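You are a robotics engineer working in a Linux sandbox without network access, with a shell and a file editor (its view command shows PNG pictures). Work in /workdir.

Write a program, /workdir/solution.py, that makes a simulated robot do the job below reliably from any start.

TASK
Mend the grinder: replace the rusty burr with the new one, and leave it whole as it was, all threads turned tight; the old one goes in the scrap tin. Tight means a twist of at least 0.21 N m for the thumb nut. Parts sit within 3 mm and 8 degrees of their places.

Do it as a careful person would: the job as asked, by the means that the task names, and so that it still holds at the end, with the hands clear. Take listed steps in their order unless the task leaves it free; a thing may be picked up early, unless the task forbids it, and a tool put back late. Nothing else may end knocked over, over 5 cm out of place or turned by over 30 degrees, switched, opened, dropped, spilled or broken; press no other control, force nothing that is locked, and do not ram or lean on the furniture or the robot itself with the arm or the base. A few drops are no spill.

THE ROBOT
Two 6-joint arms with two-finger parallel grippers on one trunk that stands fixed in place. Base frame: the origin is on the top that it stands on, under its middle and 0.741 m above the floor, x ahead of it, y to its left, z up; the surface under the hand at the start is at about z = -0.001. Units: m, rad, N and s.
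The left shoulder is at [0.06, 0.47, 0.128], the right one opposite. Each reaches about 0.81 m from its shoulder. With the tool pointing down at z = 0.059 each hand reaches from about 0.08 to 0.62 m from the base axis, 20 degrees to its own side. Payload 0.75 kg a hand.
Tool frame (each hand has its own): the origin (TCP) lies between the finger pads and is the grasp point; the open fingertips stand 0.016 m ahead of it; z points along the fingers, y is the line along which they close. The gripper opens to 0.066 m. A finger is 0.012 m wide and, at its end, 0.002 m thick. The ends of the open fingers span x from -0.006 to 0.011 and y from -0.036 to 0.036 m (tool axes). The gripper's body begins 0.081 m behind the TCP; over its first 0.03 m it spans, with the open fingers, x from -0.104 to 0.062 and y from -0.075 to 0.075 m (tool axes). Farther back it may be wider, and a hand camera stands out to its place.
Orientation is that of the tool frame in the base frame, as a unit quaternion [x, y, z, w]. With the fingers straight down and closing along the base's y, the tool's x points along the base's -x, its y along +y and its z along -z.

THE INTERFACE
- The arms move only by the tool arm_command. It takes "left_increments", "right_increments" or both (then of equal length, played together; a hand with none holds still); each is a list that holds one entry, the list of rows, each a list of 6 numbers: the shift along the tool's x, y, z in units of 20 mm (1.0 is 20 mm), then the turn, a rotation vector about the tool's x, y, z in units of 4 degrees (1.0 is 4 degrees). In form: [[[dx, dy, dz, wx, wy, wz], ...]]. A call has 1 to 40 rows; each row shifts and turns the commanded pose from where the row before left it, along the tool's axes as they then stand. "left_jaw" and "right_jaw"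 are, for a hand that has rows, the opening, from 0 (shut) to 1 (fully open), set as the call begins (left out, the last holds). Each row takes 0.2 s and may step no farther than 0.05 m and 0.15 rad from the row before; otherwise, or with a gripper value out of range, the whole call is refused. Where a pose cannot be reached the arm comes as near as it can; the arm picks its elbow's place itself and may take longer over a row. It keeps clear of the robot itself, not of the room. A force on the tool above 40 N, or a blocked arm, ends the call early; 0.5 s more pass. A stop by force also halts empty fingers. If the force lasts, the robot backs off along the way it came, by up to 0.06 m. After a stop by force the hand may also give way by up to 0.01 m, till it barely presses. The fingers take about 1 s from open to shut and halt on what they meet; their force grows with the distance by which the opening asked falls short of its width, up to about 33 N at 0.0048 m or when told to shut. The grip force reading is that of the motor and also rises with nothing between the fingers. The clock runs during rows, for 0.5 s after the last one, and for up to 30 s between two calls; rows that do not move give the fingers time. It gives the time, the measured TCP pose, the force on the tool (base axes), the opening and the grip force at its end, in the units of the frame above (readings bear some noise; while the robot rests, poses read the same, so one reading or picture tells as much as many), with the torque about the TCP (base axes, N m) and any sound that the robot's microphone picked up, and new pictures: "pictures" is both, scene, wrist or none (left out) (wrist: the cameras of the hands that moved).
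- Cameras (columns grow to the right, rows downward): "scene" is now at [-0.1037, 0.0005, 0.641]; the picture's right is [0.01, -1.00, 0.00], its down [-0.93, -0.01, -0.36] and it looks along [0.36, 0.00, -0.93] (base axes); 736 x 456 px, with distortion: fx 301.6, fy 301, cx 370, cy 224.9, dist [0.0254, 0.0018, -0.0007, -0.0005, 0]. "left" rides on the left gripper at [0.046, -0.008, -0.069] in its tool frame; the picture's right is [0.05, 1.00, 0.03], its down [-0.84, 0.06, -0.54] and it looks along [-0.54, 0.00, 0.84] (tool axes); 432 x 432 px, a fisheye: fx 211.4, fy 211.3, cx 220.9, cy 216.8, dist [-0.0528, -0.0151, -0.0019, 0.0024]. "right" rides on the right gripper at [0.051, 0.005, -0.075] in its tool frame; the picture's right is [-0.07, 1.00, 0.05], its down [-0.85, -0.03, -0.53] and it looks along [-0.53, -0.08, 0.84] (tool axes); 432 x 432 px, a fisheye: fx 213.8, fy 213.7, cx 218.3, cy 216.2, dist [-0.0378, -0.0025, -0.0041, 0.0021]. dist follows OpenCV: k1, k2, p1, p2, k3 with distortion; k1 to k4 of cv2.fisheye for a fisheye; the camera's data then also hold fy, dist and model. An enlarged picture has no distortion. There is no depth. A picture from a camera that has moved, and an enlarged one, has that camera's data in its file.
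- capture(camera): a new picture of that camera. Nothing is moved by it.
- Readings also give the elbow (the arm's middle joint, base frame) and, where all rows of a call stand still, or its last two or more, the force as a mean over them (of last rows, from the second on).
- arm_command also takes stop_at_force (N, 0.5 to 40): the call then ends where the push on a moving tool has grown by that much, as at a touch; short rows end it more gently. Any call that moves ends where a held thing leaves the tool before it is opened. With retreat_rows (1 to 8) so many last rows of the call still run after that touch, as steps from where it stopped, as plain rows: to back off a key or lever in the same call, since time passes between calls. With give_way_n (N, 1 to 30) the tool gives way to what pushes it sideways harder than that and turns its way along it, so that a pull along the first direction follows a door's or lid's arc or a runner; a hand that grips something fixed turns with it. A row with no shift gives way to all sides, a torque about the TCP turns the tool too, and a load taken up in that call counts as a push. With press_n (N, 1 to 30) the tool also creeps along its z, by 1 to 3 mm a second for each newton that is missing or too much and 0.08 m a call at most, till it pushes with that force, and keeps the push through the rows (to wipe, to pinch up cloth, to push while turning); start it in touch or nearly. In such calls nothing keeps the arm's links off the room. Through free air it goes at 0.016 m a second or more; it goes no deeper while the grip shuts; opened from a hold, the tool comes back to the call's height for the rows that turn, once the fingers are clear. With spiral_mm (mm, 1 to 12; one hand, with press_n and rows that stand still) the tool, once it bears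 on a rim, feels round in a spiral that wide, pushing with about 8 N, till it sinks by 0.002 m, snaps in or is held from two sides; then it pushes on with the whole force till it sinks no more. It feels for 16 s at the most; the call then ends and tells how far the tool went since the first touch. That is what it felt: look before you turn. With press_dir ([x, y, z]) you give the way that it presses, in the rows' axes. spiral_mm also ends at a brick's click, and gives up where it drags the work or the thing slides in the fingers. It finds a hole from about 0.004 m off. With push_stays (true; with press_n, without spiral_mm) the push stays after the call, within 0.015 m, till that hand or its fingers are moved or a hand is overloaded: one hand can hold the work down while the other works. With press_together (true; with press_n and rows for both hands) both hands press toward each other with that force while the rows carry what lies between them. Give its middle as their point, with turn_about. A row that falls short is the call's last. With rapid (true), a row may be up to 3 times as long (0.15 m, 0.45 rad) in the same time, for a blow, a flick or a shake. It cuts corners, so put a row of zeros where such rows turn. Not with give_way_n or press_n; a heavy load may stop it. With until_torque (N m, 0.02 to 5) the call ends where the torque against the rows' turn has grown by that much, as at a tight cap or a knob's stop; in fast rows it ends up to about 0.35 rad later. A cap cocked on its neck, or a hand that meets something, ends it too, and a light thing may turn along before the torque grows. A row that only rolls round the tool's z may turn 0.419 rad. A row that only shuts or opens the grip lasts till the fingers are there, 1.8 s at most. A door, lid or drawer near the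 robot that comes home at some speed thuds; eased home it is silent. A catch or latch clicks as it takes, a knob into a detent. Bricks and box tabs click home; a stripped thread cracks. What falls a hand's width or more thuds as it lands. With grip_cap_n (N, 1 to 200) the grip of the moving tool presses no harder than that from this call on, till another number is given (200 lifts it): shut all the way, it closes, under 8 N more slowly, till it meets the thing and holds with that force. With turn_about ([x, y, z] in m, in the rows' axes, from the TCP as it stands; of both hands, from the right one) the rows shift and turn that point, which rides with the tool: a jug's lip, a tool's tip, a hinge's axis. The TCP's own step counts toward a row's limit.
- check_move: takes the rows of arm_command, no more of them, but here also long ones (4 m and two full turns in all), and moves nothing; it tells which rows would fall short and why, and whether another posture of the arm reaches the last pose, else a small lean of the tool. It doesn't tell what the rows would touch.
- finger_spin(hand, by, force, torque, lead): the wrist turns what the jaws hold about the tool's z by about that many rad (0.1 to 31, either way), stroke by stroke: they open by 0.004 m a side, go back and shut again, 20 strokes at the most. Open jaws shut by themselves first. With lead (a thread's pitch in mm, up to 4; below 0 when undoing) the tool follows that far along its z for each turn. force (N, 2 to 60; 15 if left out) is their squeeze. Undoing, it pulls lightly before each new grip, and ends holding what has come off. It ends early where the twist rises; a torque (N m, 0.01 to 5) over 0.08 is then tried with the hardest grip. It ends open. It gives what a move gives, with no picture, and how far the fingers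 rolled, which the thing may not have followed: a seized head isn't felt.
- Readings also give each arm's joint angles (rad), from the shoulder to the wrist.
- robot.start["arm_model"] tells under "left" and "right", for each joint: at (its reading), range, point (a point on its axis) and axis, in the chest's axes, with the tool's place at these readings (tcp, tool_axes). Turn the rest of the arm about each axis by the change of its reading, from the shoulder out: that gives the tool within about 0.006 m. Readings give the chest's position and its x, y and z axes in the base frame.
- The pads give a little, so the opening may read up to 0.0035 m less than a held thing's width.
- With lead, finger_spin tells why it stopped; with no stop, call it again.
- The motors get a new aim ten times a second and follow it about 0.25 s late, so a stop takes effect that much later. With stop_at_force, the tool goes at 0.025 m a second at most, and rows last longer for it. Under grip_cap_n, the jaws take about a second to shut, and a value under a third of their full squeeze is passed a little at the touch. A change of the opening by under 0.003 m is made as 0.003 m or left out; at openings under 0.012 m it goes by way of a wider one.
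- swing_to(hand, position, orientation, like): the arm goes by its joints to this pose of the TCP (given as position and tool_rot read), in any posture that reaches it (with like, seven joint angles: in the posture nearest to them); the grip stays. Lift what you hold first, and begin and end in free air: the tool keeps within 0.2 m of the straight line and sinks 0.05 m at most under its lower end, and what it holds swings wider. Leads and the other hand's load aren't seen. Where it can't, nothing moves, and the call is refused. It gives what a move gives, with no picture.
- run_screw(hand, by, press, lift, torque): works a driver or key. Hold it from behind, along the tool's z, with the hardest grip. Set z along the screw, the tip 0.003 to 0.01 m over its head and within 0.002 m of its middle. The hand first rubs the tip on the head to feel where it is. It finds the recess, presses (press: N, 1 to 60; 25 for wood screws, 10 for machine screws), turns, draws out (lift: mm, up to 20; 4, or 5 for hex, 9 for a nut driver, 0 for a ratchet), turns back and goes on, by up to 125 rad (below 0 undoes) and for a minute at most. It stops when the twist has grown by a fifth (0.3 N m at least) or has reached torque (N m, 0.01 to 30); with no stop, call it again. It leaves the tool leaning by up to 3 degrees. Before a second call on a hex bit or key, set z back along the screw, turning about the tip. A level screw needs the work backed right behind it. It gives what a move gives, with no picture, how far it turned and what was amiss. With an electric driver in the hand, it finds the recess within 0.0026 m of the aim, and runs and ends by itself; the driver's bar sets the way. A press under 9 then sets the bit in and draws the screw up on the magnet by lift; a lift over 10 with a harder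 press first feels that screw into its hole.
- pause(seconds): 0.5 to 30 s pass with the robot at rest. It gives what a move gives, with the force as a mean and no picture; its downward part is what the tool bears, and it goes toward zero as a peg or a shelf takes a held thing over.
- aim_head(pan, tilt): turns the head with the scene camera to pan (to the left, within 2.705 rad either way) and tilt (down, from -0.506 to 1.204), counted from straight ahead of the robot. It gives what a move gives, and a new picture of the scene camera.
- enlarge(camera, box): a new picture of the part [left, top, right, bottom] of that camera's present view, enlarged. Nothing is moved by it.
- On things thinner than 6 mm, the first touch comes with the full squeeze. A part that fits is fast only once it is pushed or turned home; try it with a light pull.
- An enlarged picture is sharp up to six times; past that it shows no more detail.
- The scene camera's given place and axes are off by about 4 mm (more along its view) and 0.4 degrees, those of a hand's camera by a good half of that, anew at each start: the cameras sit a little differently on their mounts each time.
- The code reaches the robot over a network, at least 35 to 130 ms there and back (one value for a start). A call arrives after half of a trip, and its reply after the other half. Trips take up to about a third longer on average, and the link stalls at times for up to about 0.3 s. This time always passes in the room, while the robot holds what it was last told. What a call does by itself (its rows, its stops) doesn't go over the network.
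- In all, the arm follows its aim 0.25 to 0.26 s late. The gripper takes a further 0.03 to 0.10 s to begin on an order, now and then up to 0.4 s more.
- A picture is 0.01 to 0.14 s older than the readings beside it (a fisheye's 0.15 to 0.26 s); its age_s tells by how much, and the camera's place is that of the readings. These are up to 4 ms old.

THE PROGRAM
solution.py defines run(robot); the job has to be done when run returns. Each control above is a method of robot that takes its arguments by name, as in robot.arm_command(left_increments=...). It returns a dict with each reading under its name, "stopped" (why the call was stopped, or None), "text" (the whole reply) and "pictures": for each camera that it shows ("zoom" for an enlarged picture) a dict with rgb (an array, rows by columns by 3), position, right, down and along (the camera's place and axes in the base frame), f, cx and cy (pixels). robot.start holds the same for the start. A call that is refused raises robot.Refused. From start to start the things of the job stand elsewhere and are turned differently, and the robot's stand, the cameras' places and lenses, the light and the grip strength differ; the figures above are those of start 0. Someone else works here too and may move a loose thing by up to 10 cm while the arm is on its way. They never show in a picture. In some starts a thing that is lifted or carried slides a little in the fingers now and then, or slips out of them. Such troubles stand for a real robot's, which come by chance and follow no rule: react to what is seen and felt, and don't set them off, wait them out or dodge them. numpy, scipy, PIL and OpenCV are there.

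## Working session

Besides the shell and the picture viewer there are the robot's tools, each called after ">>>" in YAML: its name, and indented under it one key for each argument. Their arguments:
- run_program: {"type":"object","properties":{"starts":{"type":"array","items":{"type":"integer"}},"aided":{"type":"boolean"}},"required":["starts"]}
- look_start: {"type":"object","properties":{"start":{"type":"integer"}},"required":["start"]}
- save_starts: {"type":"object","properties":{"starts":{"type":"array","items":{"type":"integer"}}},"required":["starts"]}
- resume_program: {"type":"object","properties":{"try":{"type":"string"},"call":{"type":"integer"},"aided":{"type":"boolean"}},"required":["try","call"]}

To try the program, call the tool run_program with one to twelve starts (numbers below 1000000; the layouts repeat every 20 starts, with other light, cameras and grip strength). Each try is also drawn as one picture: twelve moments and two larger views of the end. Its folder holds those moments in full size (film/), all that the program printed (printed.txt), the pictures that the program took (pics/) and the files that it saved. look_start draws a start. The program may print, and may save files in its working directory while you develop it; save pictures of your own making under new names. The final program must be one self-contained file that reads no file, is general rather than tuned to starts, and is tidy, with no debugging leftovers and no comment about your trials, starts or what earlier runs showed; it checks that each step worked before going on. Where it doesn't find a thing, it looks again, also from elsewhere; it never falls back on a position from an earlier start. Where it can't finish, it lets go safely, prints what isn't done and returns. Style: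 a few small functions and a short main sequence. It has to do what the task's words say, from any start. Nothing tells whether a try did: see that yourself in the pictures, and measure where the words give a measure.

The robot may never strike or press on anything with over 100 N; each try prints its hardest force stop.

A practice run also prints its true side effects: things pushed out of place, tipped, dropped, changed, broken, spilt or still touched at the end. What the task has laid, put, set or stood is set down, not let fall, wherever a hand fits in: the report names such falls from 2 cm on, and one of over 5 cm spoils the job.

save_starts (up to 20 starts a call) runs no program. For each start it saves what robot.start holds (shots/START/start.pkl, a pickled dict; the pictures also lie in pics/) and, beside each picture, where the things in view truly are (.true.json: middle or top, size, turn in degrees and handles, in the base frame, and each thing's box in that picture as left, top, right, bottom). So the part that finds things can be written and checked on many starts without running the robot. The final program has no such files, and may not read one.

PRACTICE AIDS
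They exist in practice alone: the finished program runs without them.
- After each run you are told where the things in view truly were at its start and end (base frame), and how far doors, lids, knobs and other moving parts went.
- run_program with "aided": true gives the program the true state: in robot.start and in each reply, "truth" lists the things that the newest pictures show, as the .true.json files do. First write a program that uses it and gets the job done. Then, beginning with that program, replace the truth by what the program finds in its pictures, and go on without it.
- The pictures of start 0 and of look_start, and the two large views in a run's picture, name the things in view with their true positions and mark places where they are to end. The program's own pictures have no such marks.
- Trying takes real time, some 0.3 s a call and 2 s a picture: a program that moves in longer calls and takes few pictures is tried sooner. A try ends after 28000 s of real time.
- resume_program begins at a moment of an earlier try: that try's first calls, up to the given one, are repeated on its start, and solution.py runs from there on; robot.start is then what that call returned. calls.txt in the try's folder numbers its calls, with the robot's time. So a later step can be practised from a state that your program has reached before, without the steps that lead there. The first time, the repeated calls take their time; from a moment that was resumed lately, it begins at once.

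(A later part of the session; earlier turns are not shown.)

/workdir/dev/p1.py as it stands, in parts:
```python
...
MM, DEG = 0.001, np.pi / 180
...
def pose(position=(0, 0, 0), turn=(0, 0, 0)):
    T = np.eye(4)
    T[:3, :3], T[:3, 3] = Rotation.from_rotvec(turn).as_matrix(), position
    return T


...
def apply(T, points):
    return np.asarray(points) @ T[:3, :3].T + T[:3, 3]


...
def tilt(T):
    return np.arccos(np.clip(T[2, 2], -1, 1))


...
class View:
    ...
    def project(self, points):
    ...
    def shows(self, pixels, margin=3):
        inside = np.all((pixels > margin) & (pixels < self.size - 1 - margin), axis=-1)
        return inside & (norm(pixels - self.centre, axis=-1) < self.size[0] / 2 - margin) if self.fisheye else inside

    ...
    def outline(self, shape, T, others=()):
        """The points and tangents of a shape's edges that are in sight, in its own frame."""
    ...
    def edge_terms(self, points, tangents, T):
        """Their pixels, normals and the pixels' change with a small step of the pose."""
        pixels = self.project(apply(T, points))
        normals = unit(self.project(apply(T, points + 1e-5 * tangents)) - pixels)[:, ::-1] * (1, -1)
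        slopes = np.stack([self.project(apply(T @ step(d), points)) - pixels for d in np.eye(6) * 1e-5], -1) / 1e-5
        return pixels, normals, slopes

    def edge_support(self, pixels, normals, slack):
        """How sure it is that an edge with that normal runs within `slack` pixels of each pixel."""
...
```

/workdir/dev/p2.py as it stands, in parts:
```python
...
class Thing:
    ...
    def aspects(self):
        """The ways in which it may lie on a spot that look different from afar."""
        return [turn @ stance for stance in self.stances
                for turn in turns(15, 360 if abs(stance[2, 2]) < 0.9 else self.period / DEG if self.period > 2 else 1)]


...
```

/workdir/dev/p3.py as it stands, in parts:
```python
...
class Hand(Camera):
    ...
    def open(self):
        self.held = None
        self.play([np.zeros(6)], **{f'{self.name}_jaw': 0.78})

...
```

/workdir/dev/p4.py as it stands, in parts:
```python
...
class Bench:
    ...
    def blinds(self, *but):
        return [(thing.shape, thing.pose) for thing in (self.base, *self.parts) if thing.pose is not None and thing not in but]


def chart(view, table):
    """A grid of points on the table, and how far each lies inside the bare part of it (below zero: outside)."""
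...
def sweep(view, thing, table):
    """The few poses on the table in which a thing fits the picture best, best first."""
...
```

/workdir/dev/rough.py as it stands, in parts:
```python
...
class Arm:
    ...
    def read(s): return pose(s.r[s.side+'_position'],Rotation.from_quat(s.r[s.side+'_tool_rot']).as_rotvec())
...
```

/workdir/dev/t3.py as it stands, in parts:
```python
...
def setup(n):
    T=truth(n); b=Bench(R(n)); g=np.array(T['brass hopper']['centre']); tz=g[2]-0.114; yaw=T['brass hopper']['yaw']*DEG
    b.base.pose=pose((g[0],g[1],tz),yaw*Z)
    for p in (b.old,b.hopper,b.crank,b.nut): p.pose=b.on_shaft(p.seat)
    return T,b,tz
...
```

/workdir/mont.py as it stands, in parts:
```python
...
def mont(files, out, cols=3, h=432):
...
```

```bash
cd /workdir/dev && cat p4.py
```

```text
# ---------------------------------------------------------------- finding things

class Bench:
    """The robot and all that is known about the table."""

    def __init__(self, robot):
        self.left, self.right = self.hands = Hand(robot, 'left'), Hand(robot, 'right')
        self.scene = Camera(robot, 'scene', robot.aim_head(pan=-0.05, tilt=1.1)['pictures']['scene'])
        self.base, self.tin = Thing('grinder', BASE, 360), Thing('scrap tin', TIN, 180)
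        self.old, self.new, self.hopper, self.crank, self.nut = self.parts = make_parts()
        self.troubles = (Trouble, robot.Refused)

    @property
    def table(self):
        return self.base.pose[2, 3]

    @property
    def clear_height(self):
        return self.table + STUD_TIP + 22 * MM

    @property
    def stack(self):
        """The parts that sit on the shaft, lowest first."""
        return [part for part in self.parts if part.pose is not None and not self.holds(part)
                and norm((part.pose - self.base.pose)[:2, 3]) < 15 * MM]

    def holds(self, thing):
        return thing in (self.left.held, self.right.held)

    def height(self, part):
        return part.pose[2, 3] - self.table

    def twist(self, part):
        return heading(inv(self.base.pose) @ part.pose)

    def on_shaft(self, height, twist=0):
        return self.base.pose @ pose(height * Z, twist * Z)

    def blinds(self, *but):
        return [(thing.shape, thing.pose) for thing in (self.base, *self.parts) if thing.pose is not None and thing not in but]


def chart(view, table):
    """A grid of points on the table, and how far each lies inside the bare part of it (below zero: outside)."""
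    cells = np.moveaxis(np.mgrid[-0.25:0.62:0.004, -0.7:0.6:0.004, table:0.5], 0, -1)[:, :, 0]
    pixels = view.project(cells)
    contrast = cv2.morphologyEx(np.log(view.sample(view.tones, pixels)), cv2.MORPH_GRADIENT, np.ones((3, 3))).max(2)
    even = view.shows(pixels) & (contrast < 0.1)
    patches = cv2.connectedComponents(np.uint8(even), connectivity=4)[1]
    bare = np.uint8(patches == np.bincount(patches[even], minlength=1).argmax())
    return cells, 0.004 * (cv2.distanceTransform(bare, cv2.DIST_L2, 5) - cv2.distanceTransform(1 - bare, cv2.DIST_L2, 5))


def sweep(view, thing, table):
    """The few poses on the table in which a thing fits the picture best, best first."""
    cells, room = (grid[::15, ::15] for grid in chart(view, table))
    offsets = np.mgrid[-10:11, -10:11, :1].reshape(3, -1).T * 3 * MM
    found = []
    for T in (pose(cell) @ aspect for aspect in thing.aspects() for cell in cells[(room < 0.045) & (room > -0.07)]):
        points, tangents = view.outline(thing.shape, T)
        if len(points) > 30:
            pixels, normals, slopes = view.edge_terms(points, tangents, T)
            pixels = pixels + np.moveaxis(slopes[..., :3] @ (offsets @ T[:3, :3]).T, -1, 0)
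            score = (view.edge_support(pixels, normals, 2) - view.edge_support(pixels, normals[:, ::-1] * (1, -1), 2)).mean(1)
            found.append((score.max(), pose(offsets[score.argmax()]) @ T))
    poses = []
    for _, T in sorted(found, key=lambda candidate: -candidate[0]):
        if len(poses) < 8 and all(norm((T - other)[:3, 3]) > 0.03 or abs(tilt(T) - tilt(other)) > 0.5 or
                                  T[:3, 2] @ other[:3, 2] < 0 for other in poses):
            poses.append(T)
    return poses


def is_rusty(view, burr):
    red, green, _ = np.median(view.sample(view.tones - 25, view.project(apply(burr, BURR[0].outline[1:5, 1:] * Z))[None])[0], 0)
    return red > 1.4 * green


def sight(bench, camera, thing, guesses, doubt, spin=False):
    """Looks for a loose thing within `doubt` mm of some guesses; if it is there, notes the pose that fits best."""
    best, found = 0.62, False
    for guess in guesses:
        middle = apply(guess, thing.middle)
        view = camera.look(middle, thing.radius + (5 + 2 * doubt) * MM, bench.blinds(thing))
        loose = spread((doubt, doubt, 1.5 if camera is bench.scene else min(doubt, 6)), (2, 2, 10))
        for T in (guess @ turn for turn in (thing.spins if spin else thing.spins[:1])):
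            (seen,), (share,) = fit(view, [thing.shape], [T], shared(pose(middle), loose, [T]) + spread(0, (0, 0, 8)))
            if share > best and (thing.shape is not BURR or is_rusty(view, seen) == (thing is bench.old)):
                thing.pose, best, found = seen, share, True
    return found


def cameras(bench):
    """The head's camera, then those of the hands from places over the table."""
    yield bench.scene
    for hand, x, y in ((bench.right, 0.28, -0.2), (bench.left, 0.28, 0.2), (bench.right, 0.14, -0.24), (bench.left, 0.14, 0.24)):
        hand.travel(pose((x, y, 0.29), hand.bearing(pose((x, y, 0))) * Z), bench.clear_height)
        yield hand
        hand.park()


def find(bench, thing):
    """Looks for a loose thing where it was last seen, else searches the shaft and the table for it."""
    if bench.holds(thing) or thing in bench.stack or thing.pose is not None and sight(bench, bench.scene, thing, [thing.pose], 6):
        return
    thing.pose = None
    perches = [bench.on_shaft(height) for height in (thing.seat, SHOULDER - thing.mouth)] if thing in bench.parts else []
    for camera in cameras(bench):
        if sight(bench, camera, thing, sweep(camera.glance(), thing, bench.table) + perches, 4, spin=True):
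            return
    raise Trouble(f'the {thing.name} is nowhere to be seen')


def fit_grinder(bench, view, base, frame, doubt):
    """Fits the base, whose pose is uncertain about `frame`, together with the parts on it."""
    stack, guesses = bench.stack, [base]
    for part in stack:
        seated = part is not bench.nut and bench.height(part) < part.seat + 6 * MM
        guesses.append(base @ pose((part.seat if seated else bench.height(part)) * Z, bench.twist(part) * Z))
    prior = shared(frame, doubt, guesses) + block_diag(spread(0.01, 0.01), *(part.play for part in stack))
    return fit(view, [thing.shape for thing in (bench.base, *stack)], guesses, prior)


def find_grinder(bench):
    """Finds the grinder, and with it the table's height."""
    bench.base.pose = np.eye(4)
    stack = [bench.old, bench.hopper, bench.crank, bench.nut]
    for part in stack:
        part.pose = pose(min(part.seat, SHOULDER + 2 * MM) * Z)
    body = Thing('grinder', [BASE[0], *(Lathe(s.outline / MM, s.rings, s.limbs, at=(0, 0, 75)) for s in HOPPER[:2])], 1)
    for camera in cameras(bench):
        for guess in sweep(camera.glance(), body, 0):
            view = camera.look(apply(guess, 0.1 * Z), 0.12)
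            (guess,), (share,) = fit(view, [body.shape], [guess], spread(8, (0.5, 0.5, 1)))
            if share > 0.6:
                guesses = [pose(guess[:3, 3]) @ turn for turn in turns(24)]
                poses, _ = max((fit_grinder(bench, view, T, T, spread(2, (0.5, 0.5, 10))) for T in guesses),
                               key=lambda result: result[1].sum())
                bench.base.pose = pose(poses[0][:3, 3], heading(poses[0]) * Z)
                for part, T in zip(stack, poses[1:]):
                    part.pose = bench.base.pose @ inv(poses[0]) @ T
                return
    raise Trouble('the grinder is nowhere to be seen')


def locate(bench, hand, doubt):
    """Measures where the hand is against the grinder, and how the parts sit on it; true if the topmost is seen there."""
    stack = bench.stack
    view = hand.look(apply(bench.base.pose, 0.125 * Z), 0.07 + doubt * MM, bench.blinds(bench.base, *stack))
    poses, shares = fit_grinder(bench, view, bench.base.pose, hand.pose, spread(doubt, 0.35 * doubt))
    if shares[:3].max() < 0.6:
        raise Trouble(f'the {hand.name} hand does not see the grinder')
    fix = bench.base.pose @ inv(poses[0])
    hand.correct(fix @ hand.pose)
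    for part, T in zip(stack, poses[1:]):
        part.pose = fix @ T
    return shares[-1] > 0.55


def confirm(bench, hand, part, doubt):
    """Makes sure that a part is on top of the grinder."""
    if not locate(bench, hand, doubt):
        part.pose = None
        raise Trouble(f'the {part.name} is not on the shaft')


def free_places(bench, hand, part, stance):
    """Ways to put a part in that stance on a bare spot, well away from all else and in easy reach."""
    cells, room = chart(bench.scene.glance(), bench.table)
    for thing in (bench.base, bench.tin, *bench.parts):
        if thing.pose is not None and not bench.holds(thing):
            room = np.minimum(room, norm((cells - apply(thing.pose, thing.middle))[..., :2], axis=2) - thing.radius)
    reach, from_mast, from_grinder = (norm((cells - point)[..., :2], axis=2)
                                      for point in (hand.shoulder, -0.03 * X, bench.base.pose[:3, 3]))
    score = (np.minimum(room - part.radius, 0.055) + np.minimum(from_mast - 0.22, 0) + 0.5 * np.minimum(reach - 0.27, 0)
             - 0.1 * from_grinder)
    score[(reach < 0.21) | (reach > 0.45) | (room < part.radius + 0.01)] = -np.inf
    if score.max() == -np.inf:
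        raise Trouble(f'there is no room to put the {part.name} down')
    alike = turns(part.period / DEG) if tilt(stance) > 0.5 else [np.eye(4)]
    return [pose(cells.reshape(-1, 3)[score.argmax()]) @ turn @ stance @ spin for turn in turns(20) for spin in alike]


# ---------------------------------------------------------------- choosing grasps

def obstacles(bench, part, place):
    """Points on the robot's mast and on the things that a hand may run into when it has the part at that place."""
    ring = np.array([turn[:3, 0] for turn in turns(30)])
    points = [t * bench.scene.lens.pose[:3, 3] + ring * (0.05 if t < 0.07 else 0.035) for t in np.arange(0, 0.8, 0.03)]
    beneath = (bench.base, *bench.stack) if norm((place - bench.base.pose)[:2, 3]) < 0.03 else ()
    return np.vstack(points + [apply(thing.pose, thing.points[::2]) for thing in (bench.base, *bench.parts)
                               if thing.pose is not None and thing not in (part, *beneath)])


def awkwardness(bench, hand, part, place, grasp):
    """How hard it is to get at the part in that place with that grasp; infinite where it cannot be done."""
    T, floor = place @ grasp, part.bottom(place)
    gap = apply(T, KNUCKLES)[:, 2].min() - floor
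    if gap < 6 * MM or apply(T, FINGERTIPS)[:, 2].min() < floor:
        return np.inf
    rise = max(bench.clear_height + grasp[2, 3] - T[2, 3], 0)
    way = [raised(T, h) for h in np.linspace(0, rise, 4)]
    if floor < bench.table + 0.04:
        way += [raised(T @ pose(STANDOFF * Z), h) for h in (0, rise / 2)]
    strain = max(map(hand.strain, way))
    if strain < np.inf:
        points = obstacles(bench, part, place)
        p = np.vstack([apply(inv(W), points) for W in way])[:, None]
        gap = min(gap, norm(np.maximum(np.maximum(HAND_BOXES[:, 0] - p, p - HAND_BOXES[:, 1]), 0), axis=2).min())
    return strain + 0.5 * tilt(T) + 40 * max(0.03 - gap, 0) if gap > 4 * MM else np.inf


def choose_place(bench, hand, part, grasp, places):
    """The place that is easiest with this grasp, and how awkward it is."""
    costs = [awkwardness(bench, hand, part, place, grasp) for place in places]
    return places[np.argmin(costs)], min(costs)


def choose_grasp(bench, hand, part, grasps, places):
    """The grasp that best suits both where the part is and one of the places that it is to go to, if any does."""
    costs = [awkwardness(bench, hand, part, part.pose, grasp) for grasp in grasps]
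    best, least = None, np.inf
    for i in np.argsort(costs):
        if costs[i] < least - 0.1:
            cost = costs[i] + choose_place(bench, hand, part, grasps[i], places)[1]
            best, least = (grasps[i], cost) if cost < least else (best, least)
    return best


def need_grasp(bench, hand, part, grasps, places):
    grasp = choose_grasp(bench, hand, part, grasps, places)
    if grasp is None:
        raise Trouble(f'the {hand.name} hand cannot get at the {part.name}')
    return grasp


# ---------------------------------------------------------------- taking and putting

def face_grinder(bench, hand):
    """Brings the open hand to where it sees the whole grinder, and finds out where it truly is."""
    facing = pose(bench.base.pose[:3, 3], hand.bearing(bench.base.pose) * Z)
    views = [facing @ pose((-0.03 - 0.1 * lean, 0, 0.245 - 0.05 * lean), -lean * Y) for lean in (0.1, 0.3, 0.5, 0.7)]
    hand.open()
    hand.travel(min(views, key=hand.strain), bench.clear_height)
    locate(bench, hand, 9)


def come_over(bench, hand, part, grasp):
    """Brings the hand over a part on the shaft and looks at it closely; gives the hand's pose at that grasp."""
    def goal():
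        return pose(apply(part.pose, grasp[:3, 3]), heading(part.pose) * Z) @ pose(-grasp[:3, 3]) @ grasp

    hand.travel(raised(goal(), bench.clear_height + 5 * MM - goal()[2, 3]), bench.clear_height - 10 * MM)
    confirm(bench, hand, part, 3)
    return goal()


def take_off(bench, hand, part, places):
    """Draws the topmost part off the shaft."""
    if part is bench.nut:
        unscrew(bench, hand)
    face_grinder(bench, hand)
    if not hand.lower(come_over(bench, hand, part, need_grasp(bench, hand, part, part.grasps, places))):
        raise Trouble(f'something is in the way to the {part.name}')
    hand.close(part)
    if not hand.lift(bench.clear_height - part.pose[2, 3]):
        hand.open()
        raise Trouble(f'the {part.name} does not come off')


def look_again(bench, hand, thing, doubt, spin=False):
    if not sight(bench, hand, thing, [thing.pose], doubt, spin):
        thing.pose = None
        raise Trouble(f'the {thing.name} is not where it should be')


def pick_up(bench, hand, part, grasps, places):
    """Takes a part from the table, looking at it twice on the way in."""
    hand.open()
    hand.travel(part.pose @ need_grasp(bench, hand, part, grasps, places) @ pose(STANDOFF * Z), bench.clear_height)
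    look_again(bench, hand, part, 10, spin=True)
    grasp = need_grasp(bench, hand, part, grasps, places)
    ready = part.pose @ grasp @ pose(STANDOFF * Z)
    hand.travel(ready, bench.clear_height if norm(ready - hand.pose) > 0.6 else 0)
    hand.go(part.pose @ grasp @ pose(0.035 * Z), 0.5)
    look_again(bench, hand, part, 4)
    if not hand.lower(part.pose @ grasp, up=(part.pose @ grasp)[:3, 2]):
        raise Trouble(f'something is in the way to the {part.name}')
    hand.close(part)


def hover(bench, hand, places, height):
    """Carries the held part to that height over the easiest of the places, and gives that place."""
    place = choose_place(bench, hand, hand.held, hand.grasp, places)[0]
    hand.travel(raised(place @ hand.grasp, height), bench.clear_height)
    return place


def set_down(bench, hand, place):
    """Stands the held part on the place below it, and looks whether it stays there."""
    part = hand.held
    hand.see_held()
    hand.go(raised(place @ hand.grasp, 0.035), 0.5)
    if hand.lower(raised(place @ hand.grasp, -0.025), 0.043) or part.pose[2, 3] > place[2, 3] + 0.018:
        raise Trouble(f'the {part.name} finds no footing')
    hand.open()
    hand.lift(0.06, hand.pose[:3, 2])
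    look_again(bench, hand, part, 4)


def rescue(bench, hand, part):
    """Moves a part that lies badly to a free spot, turning it up to a quarter turn toward its foot."""
    hand.park()
    places = free_places(bench, hand, part, part.stances[int(tilt(part.pose) > 2.3)])
    pick_up(bench, hand, part, part.rescues, places)
    set_down(bench, hand, hover(bench, hand, places, 0.05))


def fetch(bench, hand, part, places):
    """Gets a part into the hand, wherever it is, with a grasp that suits one of the places."""
    if part in bench.stack:
        take_off(bench, hand, part, places)
    elif hand.held is not part:
        for _ in range(2):
            if tilt(part.pose) > 0.5 or choose_grasp(bench, hand, part, part.grasps, places) is None:
                rescue(bench, hand, part)
        pick_up(bench, hand, part, part.grasps, places)


def put_away(bench, hand):
    """Sets down what the hand holds on a free spot."""
    hand.park()
    set_down(bench, hand, hover(bench, hand, free_places(bench, hand, hand.held, hand.held.stances[0]), 0.05))


def line_up(bench, hand, seat):
    """Brings the held part exactly over the stud."""
    part, over = hand.held, raised(seat, STUD_TIP + 18 * MM - hand.held.seat)
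    aside = [over @ hand.grasp @ pose(side * (15 * MM + part.middle[2] / 2) * Y) for side in (1.3, -1.3)]
    hand.travel(min(aside, key=hand.strain), bench.clear_height)
    if not hand.see_held() or awkwardness(bench, hand, part, seat, hand.grasp) == np.inf:
        put_away(bench, hand)
        raise Trouble(f'the {part.name} sits askew in the fingers')
    locate(bench, hand, 6)
    hand.go(over @ hand.grasp, 0.5)
    hand.see_held()
    hand.settle(over @ hand.grasp, 0.7 * MM)


def put_on(bench, hand, seat):
    """Lowers the held part over the shaft down to its seat."""
    part = hand.held
    line_up(bench, hand, seat)
    entry, through = STUD_TIP - part.mouth - part.seat, max(SHOULDER - part.mouth - 4 * MM - part.seat, 2 * MM)
    for _ in range(3):
        if not hand.lower(raised(seat, through) @ hand.grasp, entry - through + 2 * MM):
            hand.feel()
    if bench.height(part) < part.seat + through + 2 * MM:
        hand.lower(raised(seat, -8 * MM) @ hand.grasp, 12 * MM, guided=True)
    if bench.height(part) > part.seat + 3 * MM:
        raise Trouble(f'the {part.name} does not go down to its seat')
    hand.open()
    hand.lift(bench.clear_height + 10 * MM - hand.pose[2, 3])


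# ---------------------------------------------------------------- the nut

def at_nut(bench, height, twist, lean):
    return bench.on_shaft(height + NUT_GRIP * MM, twist) @ pose(turn=-lean * Y)


def choose_stroke(bench, hand):
    """The hand's lean, and its twists at the two ends of the longest stroke round the shaft that the arm allows."""
    ahead = hand.bearing(bench.base.pose) - heading(bench.base.pose)
    for arc, lean in np.radians([(315, 0), (135, 12), (90, 12), (90, 22)]):
        twists = ahead + np.linspace(-arc, arc, 9) / 2
        if all(hand.strain(at_nut(bench, bench.nut.seat + 3 * MM, twist, lean)) < np.inf for twist in twists):
            return lean, twists[[0, -1]]
    raise Trouble('the thumb nut is out of reach')


def come_down_to_nut(bench, hand):
    nut = bench.nut
    face_grinder(bench, hand)
    lean, ends = choose_stroke(bench, hand)
    hand.lower(raised(come_over(bench, hand, nut, inv(nut.pose) @ at_nut(bench, bench.height(nut), ends.mean(), lean)), 3 * MM))
    return lean, ends


def grip_nut(bench, hand, lean, first, last):
    """Takes the nut by the flats next to the twist `first`; gives the turn that is left until `last`."""
    nut = bench.nut
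    hand.go(at_nut(bench, bench.height(nut), first, lean), 1 if lean else 1.8, rapid=True)
    confirm(bench, hand, nut, 2)
    near = first + np.sign(last - first) * 17 * DEG
    twist = near + wrap(bench.twist(nut) - near, nut.period)
    hand.settle(at_nut(bench, bench.height(nut), twist, lean), 1.3 * MM)
    hand.close(nut)
    return last - twist


def turn_nut(bench, hand, turn, rise, **options):
    axis = bench.base.pose[:3, 3]
    return hand.move(pose(axis + rise * Z, turn * Z) @ pose(-axis) @ hand.pose, **options)


def unscrew(bench, hand):
    """Turns the nut until it rides on the start of its thread, and then some more."""
    nut, spare = bench.nut, 0
    lean, (first, last) = come_down_to_nut(bench, hand)
    for _ in range(45):
        turn = grip_nut(bench, hand, lean, first, last)
        short = nut.seat - bench.height(nut)
        turn_nut(bench, hand, turn, np.clip(short, 0, PITCH * turn / (2 * np.pi)))
        hand.open()
        spare += turn if short < 0.7 * MM else 0
        if spare > 1.5 * np.pi:
            return
    raise Trouble('the thumb nut does not come loose')


def wring(bench, hand):
    """Turns the nut on by small steps; true once the twist reads twice what counts as tight, as friction adds to it."""
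    twists = [0]
    while len(twists) < 40 and min(twists[-2:]) < 2 * TIGHT:
        turn_nut(bench, hand, -DEG, 0)
        twists.append(hand.torque[2])
    hand.open()
    return min(twists[-2:]) >= 2 * TIGHT


# ---------------------------------------------------------------- the steps of the job

def survey(bench, base):
    for hand in bench.hands:
        hand.calibrate()
    find_grinder(bench)


def lay_aside(bench, part):
    hand = bench.right
    find(bench, part)
    if part in bench.stack or hand.held is part:
        places = free_places(bench, hand, part, part.stances[0])
        fetch(bench, hand, part, places)
        set_down(bench, hand, hover(bench, hand, places, 0.05))


def in_tin(bench, part):
    return np.all(np.abs(apply(inv(bench.tin.pose) @ part.pose, part.middle)) < (0.06, 0.045, 0.04))


def scrap(bench, part):
    hand, tin = bench.left, bench.tin
    find(bench, tin)
    find(bench, part)
    if not in_tin(bench, part):
        places = [pose(apply(tin.pose, 4 * MM * Z)) @ turn for turn in turns(20)]
        fetch(bench, hand, part, places)
        place = hover(bench, hand, places, 0.1)
        hand.see_held()
        look_again(bench, hand, tin, 10)
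        set_down(bench, hand, pose(apply(tin.pose, 4 * MM * Z), heading(place) * Z))
        hand.park()
        find(bench, tin)
    if not in_tin(bench, part):
        raise Trouble(f'the {part.name} is not in the scrap tin')


def is_seated(bench, part):
    confirm(bench, bench.right, part, 3)
    return bench.height(part) < part.seat + 2 * MM and (part is bench.nut or abs(wrap(bench.twist(part), part.period)) < 6 * DEG)


def mount(bench, part):
    hand = bench.right
    find(bench, part)
    if part in bench.stack:
        face_grinder(bench, hand)
        if is_seated(bench, part):
            return
    seats = [bench.on_shaft(part.seat) @ turn for turn in turns(part.period / DEG)]
    fetch(bench, hand, part, seats)
    put_on(bench, hand, choose_place(bench, hand, part, hand.grasp, seats)[0])
    if not is_seated(bench, part):
        raise Trouble(f'the {part.name} does not sit right')


def tighten(bench, nut):
    hand = bench.right
    if nut not in bench.stack:
        mount(bench, nut)
    lean, (last, first) = come_down_to_nut(bench, hand)
    for _ in range(45):
        turn = grip_nut(bench, hand, lean, first, last)
        pace = 0.4 if bench.height(nut) < SHOULDER + 2 * PITCH else 1
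        free = turn_nut(bench, hand, turn, PITCH * turn / (2 * np.pi), pace=pace, until_torque=0.15)
        hand.open()
        if not free:
            grip_nut(bench, hand, lean, (first + last) / 2 + 45 * DEG, last)
            if wring(bench, hand):
                confirm(bench, hand, nut, 2)
                if bench.height(nut) < SHOULDER + 2 * MM:
                    return
    raise Trouble('the thumb nut does not get tight')


def clear(bench):
    for hand in bench.hands:
        hand.park()


def attempt(bench, job, thing):
    """Does a step, starting over after trouble."""
    for _ in range(6):
        try:
            clear(bench)
            return job(bench, thing)
        except bench.troubles as trouble:
            last = trouble
    raise last


def run(robot):
    bench = Bench(robot)
    steps = [(survey, bench.base), (lay_aside, bench.nut), (lay_aside, bench.crank), (lay_aside, bench.hopper),
             (scrap, bench.old), (mount, bench.new), (mount, bench.hopper), (mount, bench.crank), (mount, bench.nut),
             (tighten, bench.nut)]
    for job, thing in steps:
        attempt(bench, job, thing)
    clear(bench)
```

```bash
cd /workdir/dev && cat log.py lg.py dv.py t3.py mk.sh; ls ../runs ../shots
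```

```text
# ---------------------------------------------------------------- development log
import sys, time, pickle, os, traceback
from PIL import Image
np.set_printoptions(precision=3, suppress=True, linewidth=200)
_LOG = open('dev.log', 'w'); _N = [0]; _CALL = [0]; _FITS = []
def _say(*a): print(*a, file=_LOG, flush=True)
def _fmt(T):
    v = unstep(T); R = T[:3, :3]; h = heading(T); t = unstep(pose(turn=-h * Z) @ T)[3:]
    return f'({v[0]*1e3:.1f},{v[1]*1e3:.1f},{v[2]*1e3:.1f}|h{h/DEG:.1f} t{t[0]/DEG:.1f},{t[1]/DEG:.1f})'
def _who(depth=2):
    names = []; f = sys._getframe(depth)
    while f and f.f_code.co_name != 'run':
        if not f.f_code.co_name.startswith(('<', '_')): names.append(f.f_code.co_name)
        f = f.f_back
    return '<'.join(names[:3])
_NAMES = {id(BASE): 'base', id(HOPPER): 'hopper', id(CRANK): 'crank', id(NUT): 'nut', id(BURR): 'burr', id(TIN): 'tin'}
_fit = fit
def fit(view, shapes, guesses, prior):
    poses, shares = _fit(view, shapes, guesses, prior); _N[0] += 1
    names = [_NAMES.get(id(s), '?') for s in shapes]
    _say(f'  FIT{_N[0]} c{view.call} {_who()}', *(f'{n} {q:.2f} {_fmt(inv(g) @ T)}' for n, q, g, T in zip(names, shares, guesses, poses)))
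    _FITS.append(dict(n=_N[0], call=view.call, camera=view.pose, names=names, guesses=guesses, poses=poses, prior=prior, shares=shares, who=_who(),
                      blinds=[(_NAMES.get(id(s)) or float(s[0].corners[0, 1] * 2), T) for s, T in view.blinds]))
    return poses, shares
_vinit = View.__init__
def _vi(self, *a, **k): _vinit(self, *a, **k); self.call = _CALL[0]
View.__init__ = _vi
_note = Hand.note
def _nt(self, reply):
    try: _note(self, reply)
    finally:
        rel = _fmt(inv(_B[0].base.pose) @ (self.held.pose if self.held else self.pose)) if _B and _B[0].base.pose is not None else ''
        _say(f'c{_CALL[0]} t{reply["t"]:.0f} {self.name[0]} {_who()} {_fmt(self.pose)} {"P" if self.held else "H"}{rel} F{np.round(self.force).astype(int)} M{self.torque[2]:.2f} w{self.width*1e3:.1f}', (reply.get('stopped') or '')[:70], *(v for k, v in reply.items() if 'sound' in k or 'heard' in k))
Hand.note = _nt
_B = []
_binit = Bench.__init__
def _bi(self, robot): _binit(self, robot); _B.append(self)
Bench.__init__ = _bi
class _Spy:
    def __init__(self, robot): self._r = robot
    def __getattr__(self, name):
        value = getattr(self._r, name)
        if name in ('start', 'Refused'): return value
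        def call(**k):
            _CALL[0] += 1; r = value(**k)
            if r.get('truth'): _say('  TRUE', *(f"{t['name'][:6]}{np.round(np.array(t['centre'])*1e3).astype(int)}y{t['yaw']:.0f}t{t['tilt']}" for t in r['truth'] if 'centre' in t and t['name'] != 'leaflet'))
            return r
        return call
_Trouble = Trouble.__init__
def _ti(self, *a): _Trouble(self, *a); _say('TROUBLE', f'c{_CALL[0]}', *a); print(f'[c{_CALL[0]}]', *a)
Trouble.__init__ = _ti
_run = run
def run(robot):
    t0 = time.time()
    try: _run(_Spy(robot))
    except Trouble: pass
    except Exception: print(traceback.format_exc()[-1200:])
    finally: pickle.dump(_FITS, open('fits.pkl', 'wb')); print(f'real {time.time()-t0:.0f}s cpu {time.process_time():.0f}s')
import sys,re,glob
run=sys.argv[1]; a=int(sys.argv[2]); b=int(sys.argv[3]); pat=sys.argv[4] if len(sys.argv)>4 else ''
f=glob.glob(f'/workdir/runs/{run}*/dev.log')[0]; c=0
for l in open(f):
    m=re.search(r'\bc(\d+)',l)
    if m and 'TRUE' not in l: c=int(m.group(1))
    if a<=c<=b and ('TRUE' not in l or pat=='TRUE') and (pat=='TRUE' or re.search(pat,l)):
        l=l.strip().replace('play<','').replace('fit_grinder<','')
        if l.startswith('FIT'):
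            parts=re.findall(r'(\S+) (\d\.\d\d) (\([^)]*\))',l)
            l=' '.join(l.split()[:3])+' '+' '.join(f'{n} {q}'+(p if i in (0,len(parts)-1) else '') for i,(n,q,p) in enumerate(parts))
        else: l=re.sub(r'\) [HP]\(',lambda m:m.group(0),l)
        if len(sys.argv)>5: l=re.sub(r' \([^)]*\) (?=[HP]\()',' ',l)
        print(l[:210])
import json, sys, glob, pickle, time
sys.path.insert(0,'/workdir'); sys.path.insert(0,'/workdir/dev')
for _f in ('p1','p2','p3','p4'):
    try: exec(open(f'/workdir/dev/{_f}.py').read())
    except FileNotFoundError: pass
from PIL import Image
from mont import mont
np.set_printoptions(precision=4, suppress=True, linewidth=160)
def load(path):
    path=path.replace('.png','')
    d=json.load(open(path+'.json')); d['rgb']=np.array(Image.open(path+'.png').convert('RGB')); return d
def pic(run,n,start='*'):
    return load(glob.glob(f'/workdir/runs/{run:03d}_start{start}/pics/{n:03d}_*.png')[0])
def draw(view, shapes, poses, k=2, gamma=0.7):
    im=cv2.resize(np.uint8(255*(view.rgb/255.)**gamma),None,fx=k,fy=k,interpolation=cv2.INTER_CUBIC)
    px,nr,_=joint_terms(view,outlines(view,shapes,poses),poses)
    if len(px):
        off,w=view.edge_offsets(px,nr,2)
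        for p,o,ww in zip(px,off,w):
            q=(p+0.5)*k-0.5
            cv2.circle(im,(int(round(q[0]*16)),int(round(q[1]*16))),20,(0,255,255) if abs(o)<1.5 and ww>0.2 else (255,0,255),-1,cv2.LINE_AA,4)
    return im
def fmt(T):
    v=unstep(T); return f'{np.round(v[:3]*1000,1)}mm{np.round(np.degrees(v[3:]),1)}'
def start(n): return pickle.load(open(f'/workdir/shots/{n}/start.pkl','rb'))
def truth(n):
    T={}
    for c in ('right','left','scene'):
        for t in json.load(open(f'/workdir/shots/{n}/pics/000_{c}.true.json'))['things']:
            if 'centre' in t: T[t['name']]=t
            elif t['name'] not in T: T[t['name']]=dict(t,centre=t['top'])
    return T
def reading(r,side): return pose(r[side+'_position'],Rotation.from_quat(r[side+'_tool_rot']).as_rotvec())
from dv import *
class R:
    Refused=KeyError
    def __init__(s,n): s.start=start(n)
    def aim_head(s,**k): return s.start
    def capture(s,camera): return s.start
def setup(n):
    T=truth(n); b=Bench(R(n)); g=np.array(T['brass hopper']['centre']); tz=g[2]-0.114; yaw=T['brass hopper']['yaw']*DEG
    b.base.pose=pose((g[0],g[1],tz),yaw*Z)
    for p in (b.old,b.hopper,b.crank,b.nut): p.pose=b.on_shaft(p.seat)
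    return T,b,tz
if __name__=='__main__':
  for n in range(20):
    T,b,tz=setup(n); out=[]; t0=time.time()
    for th,name in ((b.new,'new burr'),(b.tin,'scrap tin')):
        c=sweep(b.scene.lens,th,tz); out.append(str([i for i,P in enumerate(c) if norm(P[:2,3]-T[name]['centre'][:2])<0.015 and tilt(P)<0.3][:1]))
    out.append(f'{time.time()-t0:.0f}s')
    def plan(h,p,pl):
        gr=choose_grasp(b,h,p,p.grasps,pl)
        if gr is None: out.append('NONE'); p.pose=pl[0]; return
        P,c=choose_place(b,h,p,gr,pl); c0=awkwardness(b,h,p,p.pose,gr); p.pose=P
        out.append(f'{p.name[:3]} {c0:.1f}+{c:.1f} L{tilt(gr)/DEG:.0f}')
    for p in (b.nut,b.crank,b.hopper): plan(b.right,p,free_places(b,b.right,p,p.stances[0]))
    b.new.pose=pose((*T['new burr']['centre'][:2],tz),T['new burr']['yaw']*DEG*Z)
    plan(b.left,b.old,[pose((*T['scrap tin']['centre'][:2],tz+.004))@t for t in turns(20)])
    for p in (b.new,b.hopper,b.crank,b.nut): plan(b.right,p,[b.on_shaft(p.seat) @ t for t in turns(p.period / DEG)])
    print(n,*out,f'{time.time()-t0:.0f}s',sep='|',flush=True)
#!/bin/bash
cd /workdir/dev; cat "$@" > ../solution.py
../runs:
002_start0
003_start0
004_start4
005_start4
006_start4
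007_start4
008_start4
009_start16
009_start18
009_start4
009_start7
009_start9
010_start1
010_start10
010_start12
010_start15
010_start5
010_start7
011_start12
012_start2
013_start1
014_start1
015_start2
016_start0
016_start13
016_start16
016_start7

../shots:
0
1
10
11
12
13
14
15
16
17
18
19
2
3
4
5
6
7
8
9
```

```bash
cd /workdir/dev && cat ../mont.py; cat > t4.py <<'E'
from t3 import *
ims=[]
for n in (0,4,8,11,18,5):
    T,b,tz=setup(n); v=b.scene.lens
    cells,room=chart(v,tz)
    im=v.rgb.copy()
    c=cells[::15,::15]; r=room[::15,::15]
    for p,rr in zip(v.project(c.reshape(-1,3)),r.ravel()):
        if v.shows(p): cv2.circle(im,(int(p[0]),int(p[1])),2,(255,0,0) if rr>=0.045 else (0,255,0) if rr>-0.07 else (0,0,255),-1)
    ims.append(im)
Image.fromarray(np.vstack([np.hstack(ims[i:i+2]) for i in (0,2,4)])).save('v1.png')
E
python3 t4.py
```

```text
import sys, numpy as np
from PIL import Image, ImageDraw
def mont(files, out, cols=3, h=432):
    ims=[]
    for f in files:
        im=Image.open(f).convert('RGB') if isinstance(f,str) else Image.fromarray(f)
        if h: im=im.resize((int(im.width*h/im.height),h),Image.LANCZOS)
        if isinstance(f,str): ImageDraw.Draw(im).text((3,3),f.split('/')[-1],fill=(255,255,0))
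        ims.append(im)
    rows=[ims[i:i+cols] for i in range(0,len(ims),cols)]
    W=max(sum(i.width for i in r) for r in rows); H=sum(max(i.height for i in r) for r in rows)
    M=Image.new('RGB',(W,H)); y=0
    for r in rows:
        x=0
        for i in r: M.paste(i,(x,y)); x+=i.width
        y+=max(i.height for i in r)
    M.save(out)
if __name__=='__main__':
    mont(sys.argv[4:], sys.argv[1], int(sys.argv[2]), int(sys.argv[3]))
```

View /workdir/dev/v1.png

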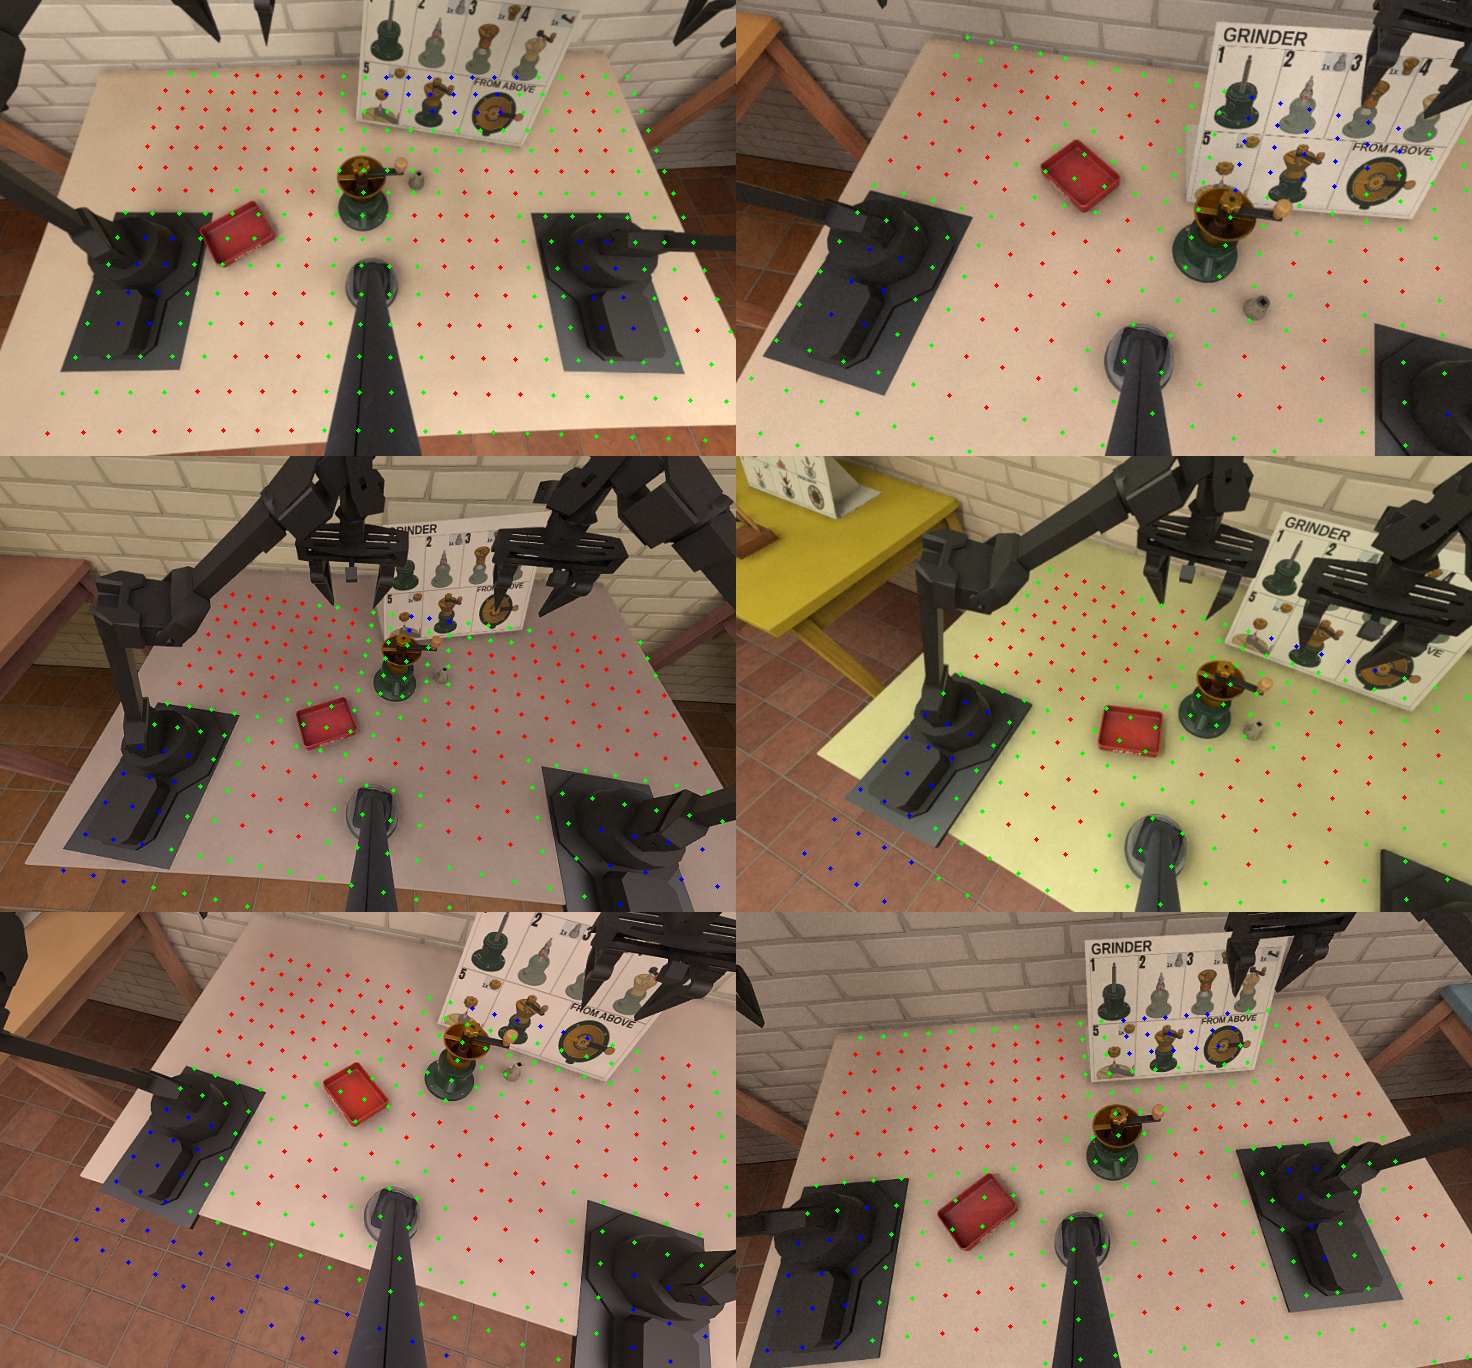

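```bash
cd /workdir/dev && python3 - <<'E'
s=open('p4.py').read()
old=s[s.index("def sweep"):s.index("def is_rusty")]
new='''def sweep(view, thing, table):
    """The few poses on the table in which a thing fits the picture best, with bare table round it; best first."""
    cells, room = chart(view, table)
    openness = cv2.blur(np.float32(room > 0), (int((2 * thing.radius + 0.08) / 0.004),) * 2)
    likely = (room < 0.045) & (openness > 0.2) & np.all(np.indices(room.shape) % 15 == 0, axis=0)
    offsets = np.mgrid[-10:11, -10:11, :1].reshape(3, -1).T * 3 * MM
    found = []
    for aspect in thing.aspects():
        for cell, weight in zip(cells[likely], np.minimum(openness[likely], 0.6)):
            T = pose(cell) @ aspect
            pixels, normals, slopes = view.edge_terms(*view.outline(thing.shape, T), T)
            pixels = pixels + np.moveaxis(slopes[..., :3] @ (offsets @ T[:3, :3]).T, -1, 0)
            score = (view.edge_support(pixels, normals, 2) - view.edge_support(pixels, normals[:, ::-1] * (1, -1), 2)).sum(1)
            found.append((weight * score.max() / max(len(normals), 60), pose(offsets[score.argmax()]) @ T))
    poses = []
    for _, T in sorted(found, key=lambda candidate: -candidate[0]):
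        if len(poses) < 10 and all(norm((T - other)[:3, 3]) > 0.03 or T[:3, 2] @ other[:3, 2] < 0.3 for other in poses):
            poses.append(T)
    return poses


'''
open('p4.py','w').write(s.replace(old,new))
E
cat > t4.py <<'E'
from t3 import *
ims=[]
for n in map(int,sys.argv[1:]):
    T,b,tz=setup(n); v=b.scene.lens; v.blinds=b.blinds()
    im=v.rgb.copy(); out=[]; t0=time.time()
    for th,name in ((b.new,'new burr'),(b.tin,'scrap tin')):
        c=sweep(v,th,tz); out.append(str([(i,int(1000*norm(P[:2,3]-T[name]['centre'][:2]))) for i,P in enumerate(c) if norm(P[:2,3]-T[name]['centre'][:2])<0.03 and tilt(P)<0.3][:1]))
        for i,P in enumerate(c if th is b.new else c[:1]):
            px=v.project(apply(P,v.outline(th.shape,P)[0]))
            for p in px: im[int(p[1]+.5),int(p[0]+.5)]=(0,255,255)
            p=v.project(P[:3,3]); cv2.putText(im,str(i),(int(p[0])+12,int(p[1])),0,0.4,(255,255,0))
    print(n,*out,f'{time.time()-t0:.0f}s',flush=True)
    ims.append(im)
mont(ims[:6],'v1.png',2,0)
E
python3 t4.py 0 4 8 11 18 13
```

```text
0 [(8, 12)] [(0, 3)] 60s
4 [(0, 5)] [(0, 15)] 46s
8 [] [(0, 0)] 40s
11 [(1, 3)] [(0, 4)] 41s
18 [(3, 5)] [(0, 1)] 37s
13 [(0, 2)] [(0, 6)] 50s
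```

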